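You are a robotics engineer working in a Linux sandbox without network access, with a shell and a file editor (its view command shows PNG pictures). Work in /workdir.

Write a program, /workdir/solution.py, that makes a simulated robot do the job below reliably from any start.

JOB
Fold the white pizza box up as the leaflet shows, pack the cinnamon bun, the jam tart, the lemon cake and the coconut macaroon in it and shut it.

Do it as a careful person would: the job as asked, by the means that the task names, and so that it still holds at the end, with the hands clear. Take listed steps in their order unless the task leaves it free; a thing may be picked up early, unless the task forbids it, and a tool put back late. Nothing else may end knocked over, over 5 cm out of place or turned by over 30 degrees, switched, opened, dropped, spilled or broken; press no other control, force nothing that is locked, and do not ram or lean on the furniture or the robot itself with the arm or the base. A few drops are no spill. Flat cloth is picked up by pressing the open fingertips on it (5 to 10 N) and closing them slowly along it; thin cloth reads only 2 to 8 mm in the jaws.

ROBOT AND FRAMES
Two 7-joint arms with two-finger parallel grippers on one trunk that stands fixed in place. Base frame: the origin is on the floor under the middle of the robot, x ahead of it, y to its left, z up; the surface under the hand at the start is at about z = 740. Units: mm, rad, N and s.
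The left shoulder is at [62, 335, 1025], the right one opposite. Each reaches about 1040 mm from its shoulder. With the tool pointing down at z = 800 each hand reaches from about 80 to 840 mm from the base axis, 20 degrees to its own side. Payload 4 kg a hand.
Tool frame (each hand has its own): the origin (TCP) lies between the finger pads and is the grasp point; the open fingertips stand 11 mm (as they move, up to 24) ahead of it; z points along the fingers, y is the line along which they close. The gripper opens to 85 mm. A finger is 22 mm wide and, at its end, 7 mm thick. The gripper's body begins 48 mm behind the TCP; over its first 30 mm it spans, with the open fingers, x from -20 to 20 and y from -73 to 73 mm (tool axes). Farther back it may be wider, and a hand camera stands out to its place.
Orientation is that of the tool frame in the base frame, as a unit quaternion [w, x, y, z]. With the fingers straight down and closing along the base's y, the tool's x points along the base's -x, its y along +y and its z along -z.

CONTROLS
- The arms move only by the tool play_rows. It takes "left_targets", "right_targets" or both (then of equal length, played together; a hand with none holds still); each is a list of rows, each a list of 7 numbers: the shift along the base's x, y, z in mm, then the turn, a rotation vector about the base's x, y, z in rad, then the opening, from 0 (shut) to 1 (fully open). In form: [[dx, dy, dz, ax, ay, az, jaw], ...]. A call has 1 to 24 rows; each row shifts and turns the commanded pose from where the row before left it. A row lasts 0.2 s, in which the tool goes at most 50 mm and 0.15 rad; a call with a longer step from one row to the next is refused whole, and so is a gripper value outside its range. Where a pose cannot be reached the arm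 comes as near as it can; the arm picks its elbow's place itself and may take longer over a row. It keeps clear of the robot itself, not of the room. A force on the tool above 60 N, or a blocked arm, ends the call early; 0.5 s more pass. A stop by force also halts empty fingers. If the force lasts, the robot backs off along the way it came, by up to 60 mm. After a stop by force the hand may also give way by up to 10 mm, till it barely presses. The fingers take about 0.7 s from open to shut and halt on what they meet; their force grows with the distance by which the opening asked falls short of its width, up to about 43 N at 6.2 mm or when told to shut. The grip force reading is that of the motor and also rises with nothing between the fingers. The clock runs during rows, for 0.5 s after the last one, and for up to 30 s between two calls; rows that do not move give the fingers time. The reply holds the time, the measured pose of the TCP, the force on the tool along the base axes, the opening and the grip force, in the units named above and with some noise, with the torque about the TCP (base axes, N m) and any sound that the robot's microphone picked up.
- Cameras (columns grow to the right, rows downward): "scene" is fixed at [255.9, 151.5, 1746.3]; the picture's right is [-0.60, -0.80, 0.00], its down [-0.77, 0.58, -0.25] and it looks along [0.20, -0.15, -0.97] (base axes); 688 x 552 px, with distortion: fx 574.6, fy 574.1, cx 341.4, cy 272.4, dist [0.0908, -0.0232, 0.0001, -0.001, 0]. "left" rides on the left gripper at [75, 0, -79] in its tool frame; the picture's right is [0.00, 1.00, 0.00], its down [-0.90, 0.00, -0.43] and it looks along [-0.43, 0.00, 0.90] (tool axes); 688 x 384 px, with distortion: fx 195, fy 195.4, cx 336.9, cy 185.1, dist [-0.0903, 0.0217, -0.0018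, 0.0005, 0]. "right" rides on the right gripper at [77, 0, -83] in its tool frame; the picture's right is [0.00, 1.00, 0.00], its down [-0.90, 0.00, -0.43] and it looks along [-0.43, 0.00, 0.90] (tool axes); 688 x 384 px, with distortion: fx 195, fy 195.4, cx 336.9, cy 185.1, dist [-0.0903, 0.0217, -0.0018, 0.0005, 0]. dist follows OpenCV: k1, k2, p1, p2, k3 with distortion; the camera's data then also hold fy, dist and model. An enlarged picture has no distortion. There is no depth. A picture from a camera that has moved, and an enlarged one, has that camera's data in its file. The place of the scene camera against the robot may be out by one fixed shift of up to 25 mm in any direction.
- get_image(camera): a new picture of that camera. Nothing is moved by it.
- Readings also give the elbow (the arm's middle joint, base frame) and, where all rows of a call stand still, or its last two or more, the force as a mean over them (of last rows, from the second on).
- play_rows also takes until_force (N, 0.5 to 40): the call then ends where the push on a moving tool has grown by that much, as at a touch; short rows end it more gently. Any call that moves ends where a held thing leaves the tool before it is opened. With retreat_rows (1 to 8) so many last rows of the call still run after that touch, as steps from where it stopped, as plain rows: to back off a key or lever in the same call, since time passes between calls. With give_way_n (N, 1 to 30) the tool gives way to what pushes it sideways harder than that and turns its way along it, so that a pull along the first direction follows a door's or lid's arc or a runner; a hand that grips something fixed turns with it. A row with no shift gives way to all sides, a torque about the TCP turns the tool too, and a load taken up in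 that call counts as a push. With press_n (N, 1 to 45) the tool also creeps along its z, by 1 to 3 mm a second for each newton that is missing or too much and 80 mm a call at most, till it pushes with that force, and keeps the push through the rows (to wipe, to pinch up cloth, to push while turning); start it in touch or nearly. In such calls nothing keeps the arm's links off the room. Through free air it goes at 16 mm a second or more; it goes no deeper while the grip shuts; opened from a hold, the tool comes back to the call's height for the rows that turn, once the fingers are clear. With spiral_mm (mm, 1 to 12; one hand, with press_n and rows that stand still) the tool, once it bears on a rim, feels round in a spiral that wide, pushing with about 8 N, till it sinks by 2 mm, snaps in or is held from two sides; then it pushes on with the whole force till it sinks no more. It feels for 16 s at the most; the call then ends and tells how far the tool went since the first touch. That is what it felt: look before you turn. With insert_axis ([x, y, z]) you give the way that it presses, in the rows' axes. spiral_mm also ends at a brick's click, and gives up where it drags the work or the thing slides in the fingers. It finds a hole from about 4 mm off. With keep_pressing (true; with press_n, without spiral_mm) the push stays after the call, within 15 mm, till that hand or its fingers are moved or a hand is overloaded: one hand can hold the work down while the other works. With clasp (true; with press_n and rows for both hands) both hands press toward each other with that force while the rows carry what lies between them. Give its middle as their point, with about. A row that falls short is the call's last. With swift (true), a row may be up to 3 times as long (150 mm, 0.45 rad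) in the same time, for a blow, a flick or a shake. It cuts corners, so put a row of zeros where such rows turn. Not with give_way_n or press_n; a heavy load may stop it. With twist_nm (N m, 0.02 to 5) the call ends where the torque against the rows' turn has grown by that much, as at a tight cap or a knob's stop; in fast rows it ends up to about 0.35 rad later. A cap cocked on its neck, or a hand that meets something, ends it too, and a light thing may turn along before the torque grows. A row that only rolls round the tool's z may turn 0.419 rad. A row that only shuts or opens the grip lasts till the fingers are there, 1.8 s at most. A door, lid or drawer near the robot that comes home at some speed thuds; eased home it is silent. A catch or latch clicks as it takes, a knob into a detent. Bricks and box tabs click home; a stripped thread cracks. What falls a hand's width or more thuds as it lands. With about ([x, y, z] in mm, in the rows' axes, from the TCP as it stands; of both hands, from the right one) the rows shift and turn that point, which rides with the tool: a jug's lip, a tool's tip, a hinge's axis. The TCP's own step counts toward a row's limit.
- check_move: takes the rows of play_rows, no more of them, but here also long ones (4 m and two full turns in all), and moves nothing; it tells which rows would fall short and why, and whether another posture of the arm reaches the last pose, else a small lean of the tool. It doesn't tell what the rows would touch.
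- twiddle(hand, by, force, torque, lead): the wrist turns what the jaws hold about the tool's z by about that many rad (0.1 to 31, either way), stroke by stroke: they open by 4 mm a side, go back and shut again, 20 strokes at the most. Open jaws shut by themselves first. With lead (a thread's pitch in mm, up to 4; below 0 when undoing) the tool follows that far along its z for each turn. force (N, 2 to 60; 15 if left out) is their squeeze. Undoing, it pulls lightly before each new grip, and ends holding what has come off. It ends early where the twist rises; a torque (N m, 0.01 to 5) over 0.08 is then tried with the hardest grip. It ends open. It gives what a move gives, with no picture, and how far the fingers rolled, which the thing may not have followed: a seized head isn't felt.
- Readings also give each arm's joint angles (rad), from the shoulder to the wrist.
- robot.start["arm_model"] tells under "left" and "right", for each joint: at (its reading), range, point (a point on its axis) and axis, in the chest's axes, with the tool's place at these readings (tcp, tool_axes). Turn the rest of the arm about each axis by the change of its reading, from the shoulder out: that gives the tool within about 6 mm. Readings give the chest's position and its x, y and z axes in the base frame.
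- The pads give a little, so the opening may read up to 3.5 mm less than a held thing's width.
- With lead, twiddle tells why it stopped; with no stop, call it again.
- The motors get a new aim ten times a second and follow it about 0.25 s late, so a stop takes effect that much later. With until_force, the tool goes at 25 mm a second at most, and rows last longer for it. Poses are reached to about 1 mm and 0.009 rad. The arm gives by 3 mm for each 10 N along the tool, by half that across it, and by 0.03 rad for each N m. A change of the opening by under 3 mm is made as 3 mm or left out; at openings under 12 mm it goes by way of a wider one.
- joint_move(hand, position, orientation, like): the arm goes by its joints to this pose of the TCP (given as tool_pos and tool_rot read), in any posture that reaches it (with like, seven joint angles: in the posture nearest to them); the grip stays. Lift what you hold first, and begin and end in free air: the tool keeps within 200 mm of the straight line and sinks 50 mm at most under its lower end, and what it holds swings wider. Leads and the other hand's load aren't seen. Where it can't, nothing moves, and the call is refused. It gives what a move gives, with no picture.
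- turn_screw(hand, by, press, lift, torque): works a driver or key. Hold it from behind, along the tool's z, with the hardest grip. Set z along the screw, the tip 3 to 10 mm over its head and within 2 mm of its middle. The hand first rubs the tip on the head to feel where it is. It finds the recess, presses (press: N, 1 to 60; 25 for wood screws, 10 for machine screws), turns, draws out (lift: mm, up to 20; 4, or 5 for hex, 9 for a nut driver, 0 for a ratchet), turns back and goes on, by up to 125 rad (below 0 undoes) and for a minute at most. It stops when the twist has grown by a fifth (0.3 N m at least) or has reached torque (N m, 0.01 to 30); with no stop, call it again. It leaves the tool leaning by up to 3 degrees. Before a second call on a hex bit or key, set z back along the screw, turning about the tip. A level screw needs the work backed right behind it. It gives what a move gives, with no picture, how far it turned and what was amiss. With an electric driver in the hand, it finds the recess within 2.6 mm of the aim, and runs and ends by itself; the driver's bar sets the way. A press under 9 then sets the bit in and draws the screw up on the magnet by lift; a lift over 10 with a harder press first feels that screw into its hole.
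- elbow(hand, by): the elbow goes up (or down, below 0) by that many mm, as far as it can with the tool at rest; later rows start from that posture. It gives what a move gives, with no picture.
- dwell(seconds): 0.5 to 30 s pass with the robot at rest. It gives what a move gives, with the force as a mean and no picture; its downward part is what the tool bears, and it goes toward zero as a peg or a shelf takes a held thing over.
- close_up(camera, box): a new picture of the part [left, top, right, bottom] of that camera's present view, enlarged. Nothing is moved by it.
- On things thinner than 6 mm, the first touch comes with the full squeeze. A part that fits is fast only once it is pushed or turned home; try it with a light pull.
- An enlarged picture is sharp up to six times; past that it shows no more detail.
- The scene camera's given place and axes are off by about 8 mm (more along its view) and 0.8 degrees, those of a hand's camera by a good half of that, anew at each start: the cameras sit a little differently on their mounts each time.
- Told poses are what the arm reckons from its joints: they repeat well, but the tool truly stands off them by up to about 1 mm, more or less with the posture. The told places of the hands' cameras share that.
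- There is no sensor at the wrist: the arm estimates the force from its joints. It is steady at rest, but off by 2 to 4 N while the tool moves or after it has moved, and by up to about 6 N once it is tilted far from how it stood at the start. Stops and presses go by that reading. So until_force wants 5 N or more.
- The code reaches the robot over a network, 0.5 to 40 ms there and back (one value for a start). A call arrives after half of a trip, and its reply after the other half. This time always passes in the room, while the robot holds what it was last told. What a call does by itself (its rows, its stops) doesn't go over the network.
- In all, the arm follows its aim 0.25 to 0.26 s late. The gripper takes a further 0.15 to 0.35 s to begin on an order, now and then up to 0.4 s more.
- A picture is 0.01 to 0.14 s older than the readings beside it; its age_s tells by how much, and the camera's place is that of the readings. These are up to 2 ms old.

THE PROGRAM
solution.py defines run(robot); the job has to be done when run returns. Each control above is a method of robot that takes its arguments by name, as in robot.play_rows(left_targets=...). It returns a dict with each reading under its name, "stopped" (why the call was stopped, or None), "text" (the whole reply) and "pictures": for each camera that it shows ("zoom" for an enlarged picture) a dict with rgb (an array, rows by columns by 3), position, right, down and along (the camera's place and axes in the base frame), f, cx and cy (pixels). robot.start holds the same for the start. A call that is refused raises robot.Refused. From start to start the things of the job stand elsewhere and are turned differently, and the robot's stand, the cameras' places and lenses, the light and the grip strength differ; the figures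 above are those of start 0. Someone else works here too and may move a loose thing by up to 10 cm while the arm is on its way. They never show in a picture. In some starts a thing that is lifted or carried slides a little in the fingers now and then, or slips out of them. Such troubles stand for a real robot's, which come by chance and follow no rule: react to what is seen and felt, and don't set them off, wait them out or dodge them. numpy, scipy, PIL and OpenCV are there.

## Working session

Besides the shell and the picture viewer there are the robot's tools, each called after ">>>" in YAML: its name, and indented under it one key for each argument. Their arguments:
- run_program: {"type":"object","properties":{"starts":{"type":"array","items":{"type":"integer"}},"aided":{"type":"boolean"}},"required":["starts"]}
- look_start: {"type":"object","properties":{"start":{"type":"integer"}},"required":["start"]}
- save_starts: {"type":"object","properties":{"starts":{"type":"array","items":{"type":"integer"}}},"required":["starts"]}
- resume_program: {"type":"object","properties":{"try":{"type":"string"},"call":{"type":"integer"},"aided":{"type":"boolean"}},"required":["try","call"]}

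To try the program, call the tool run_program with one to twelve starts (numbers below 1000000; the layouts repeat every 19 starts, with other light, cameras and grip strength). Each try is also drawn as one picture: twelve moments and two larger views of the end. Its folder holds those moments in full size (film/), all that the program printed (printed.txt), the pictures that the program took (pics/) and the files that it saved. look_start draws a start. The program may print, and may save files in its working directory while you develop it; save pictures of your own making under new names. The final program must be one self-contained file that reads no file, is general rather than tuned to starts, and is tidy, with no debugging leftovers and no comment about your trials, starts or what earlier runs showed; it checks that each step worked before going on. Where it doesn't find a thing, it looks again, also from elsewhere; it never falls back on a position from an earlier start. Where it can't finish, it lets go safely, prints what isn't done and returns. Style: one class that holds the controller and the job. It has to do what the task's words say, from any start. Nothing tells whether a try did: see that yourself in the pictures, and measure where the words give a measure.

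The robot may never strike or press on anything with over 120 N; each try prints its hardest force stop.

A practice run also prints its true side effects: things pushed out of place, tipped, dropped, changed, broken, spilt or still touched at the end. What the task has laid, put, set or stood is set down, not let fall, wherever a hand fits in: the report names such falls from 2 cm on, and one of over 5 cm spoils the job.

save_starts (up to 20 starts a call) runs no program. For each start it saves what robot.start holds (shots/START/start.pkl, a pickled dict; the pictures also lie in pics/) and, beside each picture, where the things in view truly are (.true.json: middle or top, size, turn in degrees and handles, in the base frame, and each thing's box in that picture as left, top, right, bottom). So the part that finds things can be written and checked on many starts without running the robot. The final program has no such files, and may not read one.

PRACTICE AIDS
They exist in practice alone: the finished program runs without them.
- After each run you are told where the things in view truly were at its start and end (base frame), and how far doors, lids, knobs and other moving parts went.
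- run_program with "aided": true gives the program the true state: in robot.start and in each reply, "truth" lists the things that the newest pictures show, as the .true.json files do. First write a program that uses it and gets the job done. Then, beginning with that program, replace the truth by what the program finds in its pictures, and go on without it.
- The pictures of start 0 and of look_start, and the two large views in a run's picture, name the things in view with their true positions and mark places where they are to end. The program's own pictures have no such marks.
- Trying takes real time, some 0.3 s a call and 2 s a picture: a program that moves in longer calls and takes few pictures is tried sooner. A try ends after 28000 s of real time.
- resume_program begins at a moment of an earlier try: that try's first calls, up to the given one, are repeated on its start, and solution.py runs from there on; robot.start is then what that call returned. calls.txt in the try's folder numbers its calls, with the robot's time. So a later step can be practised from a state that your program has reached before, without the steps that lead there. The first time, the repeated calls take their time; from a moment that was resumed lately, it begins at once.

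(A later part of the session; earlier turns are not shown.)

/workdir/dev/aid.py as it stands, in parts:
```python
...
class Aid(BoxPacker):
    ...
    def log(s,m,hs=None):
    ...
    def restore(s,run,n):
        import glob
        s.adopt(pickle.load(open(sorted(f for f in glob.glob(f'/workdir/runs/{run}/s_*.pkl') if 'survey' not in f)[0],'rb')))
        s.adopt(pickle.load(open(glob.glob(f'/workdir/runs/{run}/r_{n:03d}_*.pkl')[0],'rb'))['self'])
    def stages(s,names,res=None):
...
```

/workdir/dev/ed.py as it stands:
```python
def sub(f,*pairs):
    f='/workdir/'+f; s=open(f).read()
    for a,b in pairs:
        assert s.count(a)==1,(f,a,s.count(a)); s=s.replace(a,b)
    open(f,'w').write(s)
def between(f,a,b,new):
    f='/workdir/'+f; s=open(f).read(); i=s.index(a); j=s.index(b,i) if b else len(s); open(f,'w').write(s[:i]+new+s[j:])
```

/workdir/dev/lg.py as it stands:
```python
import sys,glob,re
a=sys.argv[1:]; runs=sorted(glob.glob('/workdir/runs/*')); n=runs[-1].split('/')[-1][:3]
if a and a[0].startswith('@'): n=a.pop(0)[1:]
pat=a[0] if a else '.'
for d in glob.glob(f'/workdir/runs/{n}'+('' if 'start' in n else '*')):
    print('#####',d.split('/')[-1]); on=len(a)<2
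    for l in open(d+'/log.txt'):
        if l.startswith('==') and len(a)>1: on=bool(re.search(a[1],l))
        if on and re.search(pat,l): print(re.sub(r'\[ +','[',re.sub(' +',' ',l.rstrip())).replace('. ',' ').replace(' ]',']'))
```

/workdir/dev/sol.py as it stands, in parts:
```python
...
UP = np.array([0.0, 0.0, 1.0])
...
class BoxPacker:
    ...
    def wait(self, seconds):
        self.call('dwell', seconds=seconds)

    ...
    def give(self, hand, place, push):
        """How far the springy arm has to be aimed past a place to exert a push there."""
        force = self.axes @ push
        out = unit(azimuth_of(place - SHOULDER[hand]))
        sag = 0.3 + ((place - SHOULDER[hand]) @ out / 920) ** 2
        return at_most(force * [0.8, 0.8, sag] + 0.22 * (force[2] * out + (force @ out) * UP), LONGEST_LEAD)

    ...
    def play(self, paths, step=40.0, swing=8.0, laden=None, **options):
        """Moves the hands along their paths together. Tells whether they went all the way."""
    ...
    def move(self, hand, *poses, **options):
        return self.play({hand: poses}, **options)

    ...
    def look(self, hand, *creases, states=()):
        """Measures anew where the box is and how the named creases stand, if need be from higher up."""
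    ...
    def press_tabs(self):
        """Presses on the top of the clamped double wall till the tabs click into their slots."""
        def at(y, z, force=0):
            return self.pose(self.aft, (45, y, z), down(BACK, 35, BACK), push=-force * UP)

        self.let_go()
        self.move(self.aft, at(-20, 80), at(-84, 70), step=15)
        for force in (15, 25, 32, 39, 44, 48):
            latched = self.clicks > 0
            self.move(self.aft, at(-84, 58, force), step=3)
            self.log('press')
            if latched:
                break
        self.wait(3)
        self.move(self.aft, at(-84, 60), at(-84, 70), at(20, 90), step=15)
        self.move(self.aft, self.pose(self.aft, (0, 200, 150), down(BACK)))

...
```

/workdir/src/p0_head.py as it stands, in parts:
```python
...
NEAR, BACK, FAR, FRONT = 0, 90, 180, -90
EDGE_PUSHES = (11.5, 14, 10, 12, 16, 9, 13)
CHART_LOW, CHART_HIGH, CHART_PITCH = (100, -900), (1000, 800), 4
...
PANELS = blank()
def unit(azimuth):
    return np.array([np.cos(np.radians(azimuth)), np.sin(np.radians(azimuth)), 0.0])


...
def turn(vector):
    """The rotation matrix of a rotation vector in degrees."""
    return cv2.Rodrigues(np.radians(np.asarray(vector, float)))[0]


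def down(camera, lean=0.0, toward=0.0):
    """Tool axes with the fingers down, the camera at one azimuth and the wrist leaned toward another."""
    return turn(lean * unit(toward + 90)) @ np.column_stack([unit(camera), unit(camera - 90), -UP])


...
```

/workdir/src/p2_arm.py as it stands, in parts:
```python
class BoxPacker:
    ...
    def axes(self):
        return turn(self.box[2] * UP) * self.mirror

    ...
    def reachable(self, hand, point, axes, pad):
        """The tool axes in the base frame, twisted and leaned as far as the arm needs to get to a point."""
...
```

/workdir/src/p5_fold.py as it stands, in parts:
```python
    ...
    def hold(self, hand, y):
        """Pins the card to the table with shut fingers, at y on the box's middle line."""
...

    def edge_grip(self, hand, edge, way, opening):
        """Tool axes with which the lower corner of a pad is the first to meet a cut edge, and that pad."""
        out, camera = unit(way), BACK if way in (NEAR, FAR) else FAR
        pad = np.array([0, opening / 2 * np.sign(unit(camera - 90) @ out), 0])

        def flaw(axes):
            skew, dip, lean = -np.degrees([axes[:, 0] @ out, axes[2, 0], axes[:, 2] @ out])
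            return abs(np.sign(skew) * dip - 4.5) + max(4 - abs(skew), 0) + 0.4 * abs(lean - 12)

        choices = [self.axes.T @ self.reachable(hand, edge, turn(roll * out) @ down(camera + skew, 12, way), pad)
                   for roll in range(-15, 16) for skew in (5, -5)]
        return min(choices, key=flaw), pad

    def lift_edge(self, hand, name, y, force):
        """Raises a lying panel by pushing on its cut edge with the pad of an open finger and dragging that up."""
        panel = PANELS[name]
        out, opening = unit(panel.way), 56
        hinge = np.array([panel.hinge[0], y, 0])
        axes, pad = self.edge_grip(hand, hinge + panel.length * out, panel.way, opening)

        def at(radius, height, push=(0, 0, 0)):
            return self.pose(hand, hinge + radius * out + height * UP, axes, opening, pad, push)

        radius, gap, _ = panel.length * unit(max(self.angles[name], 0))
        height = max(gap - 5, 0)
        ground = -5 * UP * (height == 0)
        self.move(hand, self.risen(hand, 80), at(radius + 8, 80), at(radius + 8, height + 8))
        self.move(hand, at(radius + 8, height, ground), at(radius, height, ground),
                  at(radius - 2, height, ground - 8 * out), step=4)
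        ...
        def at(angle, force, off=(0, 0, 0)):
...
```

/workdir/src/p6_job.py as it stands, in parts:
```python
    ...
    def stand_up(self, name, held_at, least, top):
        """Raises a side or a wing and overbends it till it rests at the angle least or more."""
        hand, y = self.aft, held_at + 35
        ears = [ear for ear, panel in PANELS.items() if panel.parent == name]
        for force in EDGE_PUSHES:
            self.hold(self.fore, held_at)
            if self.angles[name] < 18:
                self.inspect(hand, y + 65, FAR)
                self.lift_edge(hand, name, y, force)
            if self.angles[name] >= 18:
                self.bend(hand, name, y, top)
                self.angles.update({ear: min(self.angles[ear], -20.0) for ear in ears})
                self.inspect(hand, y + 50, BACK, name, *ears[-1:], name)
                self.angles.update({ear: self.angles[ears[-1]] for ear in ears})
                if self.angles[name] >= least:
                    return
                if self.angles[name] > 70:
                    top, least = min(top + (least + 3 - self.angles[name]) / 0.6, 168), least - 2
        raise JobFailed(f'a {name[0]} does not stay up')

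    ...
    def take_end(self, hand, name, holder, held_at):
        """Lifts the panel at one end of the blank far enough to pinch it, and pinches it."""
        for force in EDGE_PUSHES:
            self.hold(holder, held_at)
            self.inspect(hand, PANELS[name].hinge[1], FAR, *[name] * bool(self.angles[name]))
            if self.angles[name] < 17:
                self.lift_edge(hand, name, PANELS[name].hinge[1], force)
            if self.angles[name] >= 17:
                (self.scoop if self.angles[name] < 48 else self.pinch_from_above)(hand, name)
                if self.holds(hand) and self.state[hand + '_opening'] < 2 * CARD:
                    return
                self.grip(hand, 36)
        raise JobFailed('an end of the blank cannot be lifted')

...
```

>>> resume_program:
  try: "048_start45"
  call: 394
  aided: true

```text
start 45: the program ran to its end; ended at 1226 s after 552 calls; force stops 0; side effects: cake box lid is still touched; picture: runs/057_start45/film.png
truly, at the start (base frame, mm): white pizza box middle [369.0, -206.0, 741.0], turned -146.0 degrees; cinnamon bun middle [333.0, 201.0, 759.0], turned -98.0 degrees; white pizza box inside top [370.0, -208.0, 743.0], turned -146.0 degrees; jam tart middle [321.0, 117.0, 759.0], turned -18.0 degrees; lemon cake middle [417.0, 189.0, 760.0], turned 62.0 degrees; coconut macaroon middle [404.0, 105.0, 761.0], turned 142.0 degrees; white pizza box left lid wing middle [561.0, -331.0, 741.0], turned to 0.0 degrees (shut 90.0, open 0.0); white pizza box left back ear middle [511.0, -238.0, 741.0], turned to 0.0 degrees (shut 90.0, open 0.0); white pizza box lid middle [483.0, -379.0, 741.0], turned to 0.0 degrees (shut 90.0, open 0.0); pizza box leaflet middle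 [729.0, -184.0, 873.0], turned -93.0 degrees; white pizza box back wall middle [427.0, -295.0, 741.0], turned to -0.0 degrees (shut 90.0, open 0.0); white pizza box lid flap middle [537.0, -459.0, 741.0], turned to 0.0 degrees (shut 90.0, open 0.0); white pizza box left side middle [453.0, -150.0, 741.0], turned to -0.0 degrees (shut 90.0, open 0.0); white pizza box right lid wing middle [410.0, -432.0, 741.0], turned to 0.0 degrees (shut 90.0, open 0.0); white pizza box right back ear middle [343.0, -350.0, 741.0], turned to 0.0 degrees (shut 90.0, open 0.0); small cake board middle [369.0, 153.0, 744.0], turned 82.0 degrees
truly, at the end (base frame, mm): white pizza box middle [473.0, -66.0, 744.0], turned -179.0 degrees; jam tart middle [321.0, 117.0, 759.0], turned -18.0 degrees; coconut macaroon middle [404.0, 105.0, 761.0], turned 142.0 degrees; white pizza box right lid wing middle [385.0, -277.0, 745.0], turned to 10.6 degrees (shut 90.0, open 0.0); white pizza box lid middle [476.0, -273.0, 741.0], turned to 0.1 degrees (shut 90.0, open 0.0); white pizza box back wall middle [474.0, -172.0, 741.0], turned to 1.5 degrees (shut 90.0, open 0.0); white pizza box right back ear middle [425.0, -143.0, 766.0], turned to 94.7 degrees (shut 90.0, open 0.0); white pizza box left back ear middle [523.0, -141.0, 766.0], turned to 95.2 degrees (shut 90.0, open 0.0); white pizza box left lid wing middle [566.0, -275.0, 742.0], turned to 0.2 degrees (shut 90.0, open 0.0); white pizza box lid flap middle [477.0, -359.0, 759.0], turned to 61.9 degrees (shut 90.0, open 0.0); white pizza box right side middle [397.0, -67.0, 768.0], turned to 89.8 degrees (shut 90.0, open 0.0); white pizza box left side middle [550.0, -65.0, 768.0], turned to 89.9 degrees (shut 90.0, open 0.0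); pizza box leaflet middle [754.0, -173.0, 873.0], turned -86.0 degrees; small red t-shirt middle [673.0, -550.0, 772.0], its own corners (two of the hem, then the upper outer ends) [[594.0, -555.0, 741.0], [666.0, -547.0, 741.0], [722.0, -649.0, 741.0], [622.0, -472.0, 742.0]], the middle of its top edge [757.0, -573.0, 745.0], 20% lying open; small cake board middle [369.0, 153.0, 744.0], turned 82.0 degrees
truly, parts that move: white pizza box left lid wing turns from 90 (shut) to 0 (open) degrees: 0 at the start, 0 to 0.2 on the way, 0.2 at the end; white pizza box left back ear turns from 90 (shut) to 0 (open) degrees: 0 at the start, 0 to 95.4 on the way, 95.2 at the end; white pizza box lid turns from 90 (shut) to 0 (open) degrees: 0 at the start, 0 to 0.1 on the way, 0.1 at the end; white pizza box back wall turns from 90 (shut) to 0 (open) degrees: -0 at the start, -0 to 1.5 on the way, 1.5 at the end; white pizza box lid flap turns from 90 (shut) to 0 (open) degrees: 0 at the start, 0 to 62.1 on the way, 61.9 at the end; white pizza box left side turns from 90 (shut) to 0 (open) degrees: -0 at the start, -0 to 89.9 on the way, 89.9 at the end; white pizza box right lid wing turns from 90 (shut) to 0 (open) degrees: 0 at the start, 0 to 25.8 on the way, 10.6 at the end; white pizza box right back ear turns from 90 (shut) to 0 (open) degrees: 0 at the start, 0 to 94.8 on the way, 94.7 at the end
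```

```bash
cd /workdir && cat $(ls -d runs/* | tail -1)/log.txt | cut -c1-160 | head -20
```

```text
396 see run 0.78 mv0  err(-0.5,-0.4,-0.1) 
R 12 0 0 ['.', '.', '.', '.'] [476.9 -65.  172.9] 0.1
R 12 1.5 1 ['.', '.', '.', '.'] [476.  -65.3 174.2] 2.5
R 12 2.5 2 ['.', '.', '.', '.'] [475.1 -65.3 175.3] 5.0
R 12 4 1 ['.', '.', '.', '.'] [474.2 -66.  177.2] 6.0
R 12 4 3 ['.', '.', '.', '.'] [474.1 -65.9 177.9] 6.0
R 12 1 2.5 ['.', '.', '.', '.'] [474.1 -65.8 178.4] 6.6
R 7 0 0 ['.', '.', '.', '.'] [474.2 -66.  178.9] 8.4
R 7 1.5 1 ['.', '.', '.', '.'] [473.7 -66.  179.3] 10.1
R 7 2.5 2 ['.', '.', '.', '.'] [473.5 -66.  179.8] 9.9
R 7 4 1 ['.', '.', '.', '.'] [473.3 -66.  180.2] 9.6
R 7 4 3 ['.', '.', '.', '.'] [473.  -66.  180.6] 9.3
R 7 1 2.5 ['.', '.', '.', '.'] [473.2 -66.  180.7] 10.6
```

```bash
cd /workdir && python3 - <<'EOF'
import sys; sys.path.insert(0,'dev')
from ed import *
sub('src/p0_head.py',("EDGE_PUSHES = (11.5, 14, 10, 12, 16, 9, 13)","EDGE_PUSHES = ((11.5, 1.3), (12, 3), (10, 0.5), (14, 2), (9, 5), (13, 1), (11, 4), (15, 0))"))
between('src/p5_fold.py','    def edge_grip(','        panel = PANELS[name]\n        out, opening','''    def edge_grip(self, hand, edge, way, opening, slant):
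        """Tool axes with which a slanted pad meets a cut edge with its lower corner first, and that pad."""
        out, camera = unit(way), BACK if way in (NEAR, FAR) else FAR
        pad = np.array([0, opening / 2 * np.sign(unit(camera - 90) @ out), 0])

        def flaw(axes):
            skew, dip, lean = -np.degrees([axes[:, 0] @ out, axes[2, 0], axes[:, 2] @ out])
            return abs(np.sign(skew) * dip - slant) + 0.5 * abs(abs(skew) - slant - 0.7) + 0.4 * abs(lean - 12)

        choices = [turn(roll * out) @ down(camera + side * (slant + 0.7), 12, way)
                   for roll in np.arange(-15, 15, 0.5) for side in (1, -1)]
        return min((self.axes.T @ self.reachable(hand, edge, axes, pad) for axes in choices), key=flaw), pad

    def lift_edge(self, hand, name, y, force, slant):
        """Raises a lying panel by pushing on its cut edge with the pad of an open finger and dragging that up."""
''')
sub('src/p5_fold.py',("panel.way, opening)\n\n        def at(radius, height, push","panel.way, opening, slant)\n\n        def at(radius, height, push"))
sub('src/p6_job.py',("        for force in EDGE_PUSHES:\n            self.hold(self.fore, held_at)","        for force, slant in EDGE_PUSHES:\n            self.hold(self.fore, held_at)"),
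("        for force in EDGE_PUSHES:\n            self.hold(holder","        for force, slant in EDGE_PUSHES:\n            self.hold(holder"),
("lift_edge(hand, name, y, force)","lift_edge(hand, name, y, force, slant)"),("PANELS[name].hinge[1], force)","PANELS[name].hinge[1], force, slant)"))
EOF
for s in 18 45 47 49 60 61 67 70 72 74; do python3 dev/lg.py @048_start$s '!|BAD' | grep -v "click\|left the tool\|as much as was asked" | cut -c1-210; done; python3 dev/lg.py @048_start18 . front | tail -22 | cut -c1-170
```

```text
##### 048_start18
##### 048_start45
 ! 209 play_rows ['stages', 'fold_ears', 'turn_ear'] ['stopped in row 12 (left hand): the force on the tool passed its limit at 60 N (the readings are from after the stop); the commanded pose is now the measure
##### 048_start47
##### 048_start49
246 see fold_front 0.85 mv2 FW=81 err(0.6,0.2,0.1) FW-9 BAD
##### 048_start60
##### 048_start61
##### 048_start67
##### 048_start70
267 see hold 0.92 mv2 err(3.0,2.9,0.3) WT+4 BAD
376 see hold 0.66 mv4 err(3.1,3.5,0.1) BAD
386 see fold_lid 0.63 mv1 BW=10 err(2.2,3.5,0.5) BAD
##### 048_start72
##### 048_start74
488 see shut 0.87 mv2 LID=88 BW=93 err(-0.6,4.7,-0.2) LID-6 BAD
302 squeezed r[0.3 -77.6 10.9] P[2 1 2] w9.2/7.3 box(0.2,0.5,0.3) WT69 IW111
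304 cage r[-45.2 -77.9 13.2] P[0 1 -3] w9.2/25.7 box(0.4,0.3,0.1) WT66 IW114
307 press l[45.8 -83.7 58.8] P[-5 -4 -21] r[-45.3 -78.2 13.2] P[0 2 -3] w9.2/26.1 box(0.2,0.0,0.3 tilt1)
308 press l[45.7 -84 58.7] P[-7 -6 -32] r[-45.4 -78.3 13.1] P[1 3 -2] w9.2/25.7 box(0.2,-0.1,0.3 tilt1) WT68 IW112 BW-1
309 press l[45.8 -83.9 58.3] P[-7 -6 -37] r[-45.5 -78.4 13] P[1 3 -2] w9.2/26.1 box(0.2,-0.2,0.4 tilt1) WT70 IW111
310 press l[45.5 -83.4 57.9] P[-6 -6 -36] r[-45.5 -78.4 13] P[1 3 -2] w9.2/26.4 box(0.2,-0.4,0.4 tilt1) WT71 IW109
311 press l[45.5 -83.3 57.6] P[-6 -6 -36] r[-45.5 -78.4 12.9] P[1 3 -2] w9.2/25.7 box(0.4,-0.5,0.6 tilt1) WT72
312 press l[45.5 -83.3 57.4] P[-6 -6 -36] r[-45.4 -78.5 12.7] P[1 4 -2] w9.5/26.3 box(0.4,-0.5,0.6 tilt1) IW106
318 see fold_front 0.88 mv1 FW=89 err(-0.3,0.2,0.2)
322 slid [412 -213.8 -1.1] [392 -123.8 -30] r[59 21.4 20.2] P[0 2 -2] w9.5/26.1 box(21.5,90.5,-28.8) WT77 IW104
325 see slide_box 0.88 mv1 err(0.1,0.5,0.4)
329 cage r[-45.6 -78.6 12.5] P[-1 1 -1] w9.2/25.9 box(0.1,-0.0,-0.2) WT74 IW106
332 press l[47.3 -80.7 55.9] P[-4 -3 -19] r[-45.7 -78.6 12.5] P[0 1 -1] w9.2/25.8 box(0.5,-0.3,0.0)
333 press l[47 -79.3 54.7] P[-3 -4 -27] r[-45.7 -78.6 12.5] P[0 2 -1] w9.2/26.6 box(0.5,-0.3,0.0)
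334 press l[46.9 -78.2 53.7] P[-3 -4 -33] r[-45.7 -78.7 12.5] P[1 2 -1] w9.2/26.5 box(0.5,-0.3,0.0)
335 press l[46.7 -76.8 52.5] P[-4 -5 -39] r[-45.7 -78.8 12.5] P[1 3 -1] w9.2/26.4 box(0.6,-0.4,0.1) WT77 IW104
336 press l[46.6 -76.3 51.7] P[-3 -5 -40] r[-45.7 -78.8 12.5] P[1 3 -1] w9.5/27.1 box(0.8,-0.6,0.3) WT79 IW102
337 press l[46.6 -76.3 51.4] P[-3 -5 -40] r[-45.7 -78.9 12.5] P[1 3 -1] w9.5/26.1 box(0.7,-0.7,0.4)
 ! 338 dwell ['run', 'stages', 'fold_front', 'press_tabs', 'wait'] ['heard: click, click']
343 see fold_front 0.81 mv1 err(0.2,-0.1,0.2)
347 slid [391.2 -123.1 -29.5] [391.2 -223.1 0] r[-87.9 -155.3 19.6] P[0 -1 -1] w9.5/26.0 box(-49.3,-87.3,29.3)
350 see slide_box 0.81 mv1 err(-0.2,-0.2,0.2)
```

```bash
cd /workdir && ls runs/048_start18 | grep -E '^r_(28|29|30)'; python3 dev/lg.py @048_start45 . ears | cut -c1-170 | sed -n '14,32p'; python3 - <<'EOF'
import sys; sys.path.insert(0,'dev')
from ed import *
sub('src/p6_job.py',('''        for force in (15, 25, 32, 39, 44, 48):
            latched = self.clicks > 0
            self.move(self.aft, at(-84, 58, force), step=3)
            self.log('press')
            if latched:
                break
        self.wait(3)
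        self.move(self.aft, at(-84, 60), at(-84, 70), at(20, 90), step=15)
''','''        clamp = self.aim[self.fore]
        for force, drag in ((15, 0), (25, 0), (32, 0), (38, 10), (42, 20), (45, 30), (47, 40)):
            latched = self.clicks > 0
            dragging = clamp._replace(place=clamp.place + self.give(self.fore, clamp.place, -drag * UP))
            self.play({self.aft: [at(-84, 58, force)], self.fore: [dragging]}, step=3)
            self.log('press')
            if latched:
                break
        self.wait(3)
        self.play({self.aft: [at(-84, 60), at(-84, 70), at(20, 90)], self.fore: [clamp]}, step=15)
'''))
EOF
cat > dev/e1.py <<'EOF'
class D(Aid):
    def raise_front(s): pass
    def crease_inner(s): pass
def run(robot):
    s=D(robot); s.restore('048_start18',292); s.look(s.fore,'front','inner')
    s.stages(['fold_front'])
EOF
cat src/p[0-6]*.py > dev/sol.py; cat dev/sol.py dev/aid.py dev/e1.py > solution.py
```

```text
r_288_l.pkl
r_289_r.pkl
234 ear r[-47 43 8.5] P[-1 -2 -5] box(0.2,-0.2,-0.1) nS87 nBE95 fS92 fBE163
239 see fold_ears 0.86 mv0 fBE=95 fS=86 err(-0.3,-0.0,0.1)
243 see hold 0.86 mv0 err(-0.2,-0.1,-0.2)
246 hold r[1.8 31.3 6.3] P[-1 -2 -30] box(0.2,0.1,0.2) fS86 fBE96
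249 see fold_ears 0.88 mv1 nFE=-37 nS=87 err(-0.2,-0.8,0.0)
251 ear l[39.3 -49.6 8.4] P[2 1 -4] box(-0.3,1.0,-0.1) nS92 nFE150
256 see fold_ears 0.88 mv0 nFE=87 nS=89 err(0.0,-0.8,0.2)
259 see fold_ears 0.88 mv0 fFE=-40 fS=87 err(-0.0,-1.0,0.2)
261 ear l[-36.2 -49.7 8] P[-1 1 -4] box(0.1,0.9,-0.2) nS89 nFE88 fS92 fFE147
266 see fold_ears 0.88 mv0 fFE=85 fS=89 err(0.4,-0.8,0.0)
```

```bash
cd /workdir && sed -i 's/,292)/,289)/' dev/e1.py; cat dev/sol.py dev/aid.py dev/e1.py > solution.py; python3 dev/lg.py @048_start45 . 'sides|ears' | cut -c1-170 | awk '/== fold_ears/{f=1} {a[NR]=$0} f&&++k==13{for(i=NR-19;i<=NR;i++)print a[i]}'
```

```text
168 hold l[2.7 -29.7 6.3] P[2 -3 -27] box(0.4,0.7,0.2)
171 see stand_up 0.82 mv1 err(-0.9,0.4,-0.1)
175 push l[3 -31 6.2] P[3 0 -32] r[96.7 6.6 6.3] P[-9 0 -16] w58.8/7.4 box(0.8,-0.6,0.2)
 |2 r48 N10 T-16 |3 r48 N10 T-7 |3 r48 N9 T1 |7 r48 N6 T2 |12 r47 N8 T2 |16 r47 N9 T4 |21 r47 N6 T5 |27 r47 N8 T5 |37 r47 N9 T4 |45 r48 N10 T5 |56 r48 N8 T4
188 see lift_edge 0.81 mv1 err(-0.6,1.1,0.0)
191 bent r[56.7 6.8 21.2] P[-20 -3 -24] box(-1.2,-0.9,0.3) nS145 nFE-20 nBE-20
197 see stand_up 0.87 mv2 nS=91 nBE=-39 nS=91 err(-0.2,0.8,-0.1) nFE+18
== fold_ears call 198 t 309.2
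201 see hold 0.87 mv2 err(-0.1,-1.0,-0.3)
204 hold l[2.2 -30.1 6.4] P[0 0 -28] box(0.1,0.9,0.3) nS91 nFE-38 nBE-38
207 see fold_ears 0.87 mv1 nBE=-39 nS=91 err(-0.3,0.3,-0.0)
 ! 209 play_rows ['stages', 'fold_ears', 'turn_ear'] ['stopped in row 12 (left hand): the force on the tool passed its limit at 60 N (the readings are from after the stop
210 ear r[33.4 90.5 7.8] P[2 0 -1] box(-15.7,-21.7,6.1) nBE56
216 see hold 0.82 mv31 err(0.4,-0.0,-0.2) nBE+33
219 hold l[1.2 -30.6 6.3] P[2 -2 -28] box(-0.5,-0.0,0.1) nBE59
222 see fold_ears 0.87 mv1 nBE=59 nS=91 err(-0.2,0.3,0.0)
224 ear r[49.5 42.4 8.9] P[4 -2 -2] box(0.2,-0.3,-0.0) nS88 nBE162
229 see fold_ears 0.86 mv0 nBE=95 nS=87 err(-0.3,0.3,0.0)
232 see fold_ears 0.87 mv0 fBE=-40 fS=89 err(-0.2,0.2,0.1)
234 ear r[-47 43 8.5] P[-1 -2 -5] box(0.2,-0.2,-0.1) nS87 nBE95 fS92 fBE163
```

>>> resume_program:
  try: "048_start18"
  call: 289
  aided: true

```text
start 18: the program ran to its end; ended at 542 s after 31 calls; force stops 0; side effects: none; picture: runs/058_start18/film.png
truly, at the start (base frame, mm): white pizza box middle [382.0, -202.0, 741.0], turned 11.0 degrees; cinnamon bun middle [509.0, 250.0, 759.0], turned 133.0 degrees; white pizza box inside top [382.0, -201.0, 743.0], turned 11.0 degrees; jam tart middle [452.0, 312.0, 759.0], turned -147.0 degrees; lemon cake middle [448.0, 193.0, 760.0], turned -67.0 degrees; coconut macaroon middle [390.0, 254.0, 761.0], turned 13.0 degrees; small cake board middle [450.0, 252.0, 744.0], turned -47.0 degrees; white pizza box right back ear middle [461.0, -79.0, 741.0], turned to 0.0 degrees (shut 90.0, open 0.0); white pizza box back wall middle [362.0, -98.0, 741.0], turned to -0.0 degrees (shut 90.0, open 0.0); white pizza box right lid wing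 middle [431.0, 22.0, 741.0], turned to 0.0 degrees (shut 90.0, open 0.0); white pizza box right side middle [481.0, -183.0, 741.0], turned to -0.0 degrees (shut 90.0, open 0.0); white pizza box lid middle [342.0, 1.0, 741.0], turned to 0.0 degrees (shut 90.0, open 0.0); white pizza box left back ear middle [263.0, -118.0, 741.0], turned to 0.0 degrees (shut 90.0, open 0.0); white pizza box left lid wing middle [252.0, -13.0, 741.0], turned to 0.0 degrees (shut 90.0, open 0.0); white pizza box lid flap middle [323.0, 96.0, 741.0], turned to 0.0 degrees (shut 90.0, open 0.0); pizza box leaflet middle [757.0, -156.0, 873.0], turned -78.0 degrees
truly, at the end (base frame, mm): white pizza box middle [413.0, -214.0, 742.0], turned -1.0 degrees; white pizza box inside top [413.0, -212.0, 743.0], turned -1.0 degrees; jam tart middle [452.0, 312.0, 759.0], turned -147.0 degrees; lemon cake middle [448.0, 193.0, 760.0], turned -67.0 degrees; coconut macaroon middle [390.0, 254.0, 761.0], turned 13.0 degrees; white pizza box wall top middle [411.0, -292.0, 790.0], turned to 93.4 degrees (shut 90.0, open 0.0); white pizza box inner wall middle [411.0, -288.0, 766.0], turned to 85.8 degrees (shut 90.0, open 0.0); white pizza box front wall middle [411.0, -296.0, 766.0], turned to 89.4 degrees (shut 90.0, open 0.0); white pizza box right front ear middle [458.0, -293.0, 766.0], turned to 89.6 degrees (shut 90.0, open 0.0); white pizza box left front ear middle [364.0, -291.0, 765.0], turned to 89.6 degrees (shut 90.0, open 0.0); white pizza box left side middle [337.0, -212.0, 766.0], turned to 91.2 degrees (shut 90.0, open 0.0); white pizza box right side middle [489.0, -215.0, 766.0], turned to 91.0 degrees (shut 90.0, open 0.0); white pizza box lid middle [417.0, -6.0, 742.0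], turned to -0.2 degrees (shut 90.0, open 0.0); white pizza box left back ear middle [366.0, -138.0, 765.0], turned to 97.7 degrees (shut 90.0, open 0.0); white pizza box right back ear middle [463.0, -140.0, 766.0], turned to 96.3 degrees (shut 90.0, open 0.0); white pizza box right lid wing middle [508.0, -5.0, 742.0], turned to 0.0 degrees (shut 90.0, open 0.0)
truly, parts that move: white pizza box right back ear turns from 90 (shut) to 0 (open) degrees: 0 at the start, -73 to 164.7 on the way, 96.3 at the end; white pizza box back wall turns from 90 (shut) to 0 (open) degrees: -0 at the start, -1.1 to 2.9 on the way, 0.1 at the end; white pizza box right lid wing turns from 90 (shut) to 0 (open) degrees: 0 at the start, 0 to 0 on the way, 0 at the end; white pizza box right side turns from 90 (shut) to 0 (open) degrees: -0 at the start, -0 to 159.2 on the way, 91 at the end; white pizza box lid turns from 90 (shut) to 0 (open) degrees: 0 at the start, -0.3 to 0.2 on the way, -0.2 at the end; white pizza box left back ear turns from 90 (shut) to 0 (open) degrees: 0 at the start, -75.9 to 166.7 on the way, 97.7 at the end; white pizza box left lid wing turns from 90 (shut) to 0 (open) degrees: 0 at the start, 0 to 0 on the way, 0 at the end; white pizza box lid flap turns from 90 (shut) to 0 (open) degrees: 0 at the start, 0 to 0 on the way, 0 at the end
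```

```bash
cd /workdir && python3 dev/lg.py | tail -n +8 | cut -c1-170
```

```text
298 deep r[-1.3 -73.7 11.2] P[0 1 -4] w19.6/2.7 box(0.1,-0.2,0.2) WT78 IW88
 ! 300 play_rows ['stages', 'fold_front', 'roll_inner'] ['stopped in row 3 (right hand): the held thing left the tool; the commanded pose is now the measured one']
304 squeezed r[-0.1 -77.9 10.8] P[2 1 3] w9.2/15.9 box(0.2,0.5,0.2) WT70 IW111
306 cage r[-45 -78 12.9] P[0 0 0] w9.2/28.1 box(0.0,0.4,0.0) WT66 IW114
309 press l[45.7 -83.9 59.3] P[-5 -4 -22] r[-45.1 -78.4 12.9] P[1 2 0] w9.2/28.0 box(0.3,-0.2,0.3)
310 press l[45.6 -84.4 59.2] P[-5 -6 -33] r[-45.2 -78.5 12.9] P[1 2 0] w9.2/28.5 box(0.4,-0.4,0.3 tilt1) BW-1
311 press l[45.6 -84.6 59.1] P[-6 -8 -40] r[-45.3 -78.3 13] P[1 2 0] w9.2/28.6 box(0.4,-0.4,0.3 tilt1) WT68 IW112
312 press l[45.5 -84.2 58.1] P[-6 -8 -39] r[-45.4 -78.4 12.1] P[2 2 -8] w9.2/28.3 box(0.4,-0.4,0.3) WT75 IW105
 ! 313 play_rows ['run', 'stages', 'fold_front', 'press_tabs'] ['heard: click, click']
313 press l[45.4 -83.4 57] P[-6 -7 -38] r[-45.2 -78.4 11.4] P[4 2 -17] w9.5/29.1 box(0.5,-0.6,0.5) WT82 IW99
314 press l[45.4 -83 55.2] P[-5 -7 -36] r[-45.3 -78.3 9.9] P[5 2 -22] w9.5/28.9 box(0.6,-0.5,0.5) WT95 IW86
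320 see fold_front 0.79 mv1 err(-1.0,-0.2,0.2)
real 72 sim 541.9
```

```bash
cd /workdir && cat dev/e1.py && cat dev/mk.sh && cat dev/aid.py && wc src/*.py
```

```text
class D(Aid):
    def raise_front(s): pass
    def crease_inner(s): pass
def run(robot):
    s=D(robot); s.restore('048_start18',289); s.look(s.fore,'front','inner')
    s.stages(['fold_front'])
#!/bin/bash
cd /workdir; cat src/p[0-6]*.py > dev/sol.py; cat dev/sol.py dev/aid.py dev/e1.py > solution.py; python3 dev/mock.py

# ================= dev aid
import pickle, time, traceback
np.set_printoptions(precision=1,suppress=True,linewidth=200)
TN={'front':'front wall','top':'wall top','inner':'inner wall','back':'back wall','lid':'lid','flap':'lid flap'}
SH={'front':'FW','top':'WT','inner':'IW','back':'BW','lid':'LID','flap':'FL'}
for sd,w in((1,'right'),(-1,'left')):
    for k,n,h in(('side','side','S'),('front ear','front ear','FE'),('back ear','back ear','BE'),('wing','lid wing','W')):
        TN[k,sd]=w+' '+n; SH[k,sd]='nf'[sd<0]+h
def wrapped(a): return (a+180)%360-180
class Aid(BoxPacker):
    def __init__(s,robot):
        s.n=0; s.T={}; s.f=open('log.txt','w'); s.t0=time.time(); s.pre={}; s.k=0
        if 'left_tool_pos' not in robot.start: robot.start.update(robot.dwell(seconds=.5))
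        super().__init__(robot); s.note(robot.start)
    def note(s,r):
        if not(s.n and r.get('pictures') and s.pictured): s.fresh=set()
        s.pictured=bool(r.get('pictures'))
        for t in r.get('truth',[]): s.T[t['name']]=t; s.fresh.add(t['name'])
    def call(s,name,**k):
        s.n+=1
        try: r=super().call(name,**k)
        except Exception as e: s.say('   !! refused',name,str(e)[:200]); raise
        s.note(r)
        ex=[l for l in r['text'].split('\n') if not l.startswith(('left_','right_','chest','time_s','stops so far')) and 'of its own' not in l and 'joints allow' not in l and l!='taken']
        if ex: s.say('   !',s.n,name,[f.name for f in traceback.extract_stack()[-6:-1] if f.name not in('play','move','wrap')],str(ex)[:260])
        return r
    def say(s,*a): print(*a,file=s.f,flush=True)
    def tname(s,k): return 'white pizza box '+TN[k if s.fore=='left' or isinstance(k,str) else (k[0],-k[1])]
    def tang(s,fresh=False): return {k:s.T[s.tname(k)]['now'] for k in TN if s.tname(k) in (s.fresh if fresh else s.T)}
    def tbox(s):
        b=s.T['white pizza box']; A={**s.angles,**s.tang()}; F=folded(A); m=1 if s.fore=='left' else -1
        P=[(0,0)];Q=[b['centre'][:2]]
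        for k in s.tang(True):
            R,t=F[k]; pn=PANELS[k]
            if k in('front','back',('side',1),('side',-1),'lid','flap','top','inner') and (pn.parent=='floor' or pn.parent in s.tang(True)):
                P.append((R@[*pn.hinge,1.5]+t)[:2]*[m,1]); Q.append(s.T[s.tname(k)]['pivot'][:2])
        P=np.array(P)@[1,1j];Q=np.array(Q)@[1,1j]
        z=((Q-Q.mean())*np.conj(P-P.mean())).sum()+3300*np.exp(1j*np.radians(b['yaw'])); z/=abs(z); c=Q.mean()-z*P.mean()
        return np.array([c.real,c.imag,np.degrees(np.angle(z))%360])
    def log(s,m,hs=None):
        o=f"{s.n} {m} "
        for h in (SHOULDER if hs is None else hs):
            o+=f"{h[0]}{s.tip(h)} P{s.push(h).round().astype(int)}"+(f" w{s.state[h+'_opening']:.1f}/{s.state[h+'_finger_force']:.1f} " if s.state[h+'_opening']>.2 else ' ')
        if 'white pizza box' in s.T:
            b=s.tbox(); A=s.tang(True); d=s.axes.T@[*(b-s.box)[:2],0]; tl=s.T['white pizza box']['tilt']
            o+=f"box({d[0]:.1f},{d[1]:.1f},{wrapped(b[2]-s.box[2]):.1f}{f' tilt{tl}' if tl else ''}) "
            ch={k:v for k,v in A.items() if abs(v-s.pre.get(k,0))>1.4}; s.pre.update(ch)
            o+=' '.join(f'{SH[k]}{v:.0f}' for k,v in ch.items())
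        s.say(o)
    def view_of(s,hand,pic,tools):
        s.k+=1; tag='/'.join(f.name for f in traceback.extract_stack()[-8:-2] if f.name not in('run','stages','<listcomp>','<module>','wrap'))
        d={k:v for k,v in pic.items() if k!='rgb'}; d['png']=cv2.imencode('.png',pic['rgb'])[1]
        d.update(hand=hand,tag=tag,n=s.n,fore=s.fore,tools={h:tuple(v) for h,v in tools.items()},box=None if s.box is None else s.box.copy(),angles=dict(s.angles),mount={h:v.copy() for h,v in s.mount.items()})
        if 'white pizza box' in s.T: d.update(tbox=s.tbox(),tang=s.tang(),fresh=list(s.tang(True)),T={k:v for k,v in s.T.items() if not k.startswith('white pizza box ')})
        d['self']=s.snapshot(('room',))
        pickle.dump(d,open(f'r_{s.n:03d}_{hand[0]}.pkl','wb'))
        return dict(super().view_of(hand,pic,tools),n=s.n)
    def settle(s,views,creases=(),states=()):
        t=time.process_time(); b0=s.box; pickle.dump(([v['n'] for v in views],creases,states),open(f'q_{s.n:03d}.pkl','wb'))
        ok=super().settle(views,creases,states); who=[f.name for f in traceback.extract_stack()[-5:-1] if f.name not in('look','inspect')][-1]
        o=f"{s.n} see {who} {'' if ok else 'NOT-OK '}{s.share(views):.2f} mv{np.linalg.norm((s.box-b0)[:2]):.0f} "+' '.join(f'{SH[k]}={s.angles[k]:.0f}' for k in creases)
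        if 'white pizza box' in s.T:
            b=s.tbox(); d=s.axes.T@[*(s.box-b)[:2],0]; dy=wrapped(s.box[2]-b[2]); A=s.tang(True)
            if 'top' in A and 'inner' in A: A['inner']+=A['top']-s.angles['top']; A['top']=s.angles['top']
            o+=f" err({d[0]:.1f},{d[1]:.1f},{dy:.1f}) "+' '.join(f'{SH[k]}{s.angles[k]-v:+.0f}' for k,v in A.items() if abs(s.angles[k]-v)>(1.5 if k in creases else 4))
            bad=np.linalg.norm(d)>4 or abs(dy)>1.5 or any(abs(s.angles[k]-A[k])>7 for k in creases if k in A) or not ok
            if bad: o+=' BAD'
            if bad and s.cheat and 'white pizza box' in s.fresh:
                s.box=s.box+(b-s.box)*[1,1,0]-[0,0,dy]; s.angles=dict(s.angles); s.angles.update(A); ok=True
        s.say(o); return ok
    cheat=False
    def seen(s,p,place,score,how):
        s.say(f"{s.n} {how} {p.name} {score:.2f} {s.local(place)[:2]}"+(f" err{s.axes.T[:2]@(place-s.T[p.name]['centre'])}" if p.name in s.fresh else ''))
    def snapshot(s,skip=()):
        d={k:v for k,v in s.__dict__.items() if k not in('robot','f','state','t0')+skip}
        d['aim']={h:tuple(a) for h,a in s.aim.items()}; d['pastries']={p.name:v for p,v in s.pastries.items()}; return d
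    def adopt(s,d):
        s.__dict__.update(d); s.aim={h:Pose(*v) for h,v in s.aim.items()}; s.pastries={p:s.pastries[p.name] for p in PASTRIES if p.name in s.pastries}
    def restore(s,run,n):
        import glob
        s.adopt(pickle.load(open(sorted(f for f in glob.glob(f'/workdir/runs/{run}/s_*.pkl') if 'survey' not in f)[0],'rb')))
        s.adopt(pickle.load(open(glob.glob(f'/workdir/runs/{run}/r_{n:03d}_*.pkl')[0],'rb'))['self'])
    def stages(s,names,res=None):
        import glob
        if s.state['time_s']>0.01 and res:
            s.adopt(pickle.load(open(glob.glob(f'/workdir/runs/{res}/s_{names[0]}.pkl')[0],'rb')))
        try:
            for n in names:
                pickle.dump(s.snapshot(),open(f's_{n}.pkl','wb'))
                s.say(f'== {n} call {s.n} t {s.state["time_s"]}'); getattr(s,n)()
        except Exception as e:
            s.say('FAILED',repr(e) if isinstance(e,JobFailed) else traceback.format_exc())
        s.say('real',round(time.time()-s.t0),'sim',s.state['time_s'])
class Truth(Aid):
    cheat=True
ALL=['survey','fold_sides','fold_ears','fold_front','fold_back','fold_lid','pack_all','shut']
  132   730  5483 src/p0_head.py
   48   280  2189 src/p1_model.py
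  167   938  8077 src/p2_arm.py
  241  1858 14963 src/p3_eye.py
  118   800  6656 src/p4_look.py
  238  1719 13356 src/p5_fold.py
  537  3060 27642 src/p6_job.py
 1481  9385 78366 total
```

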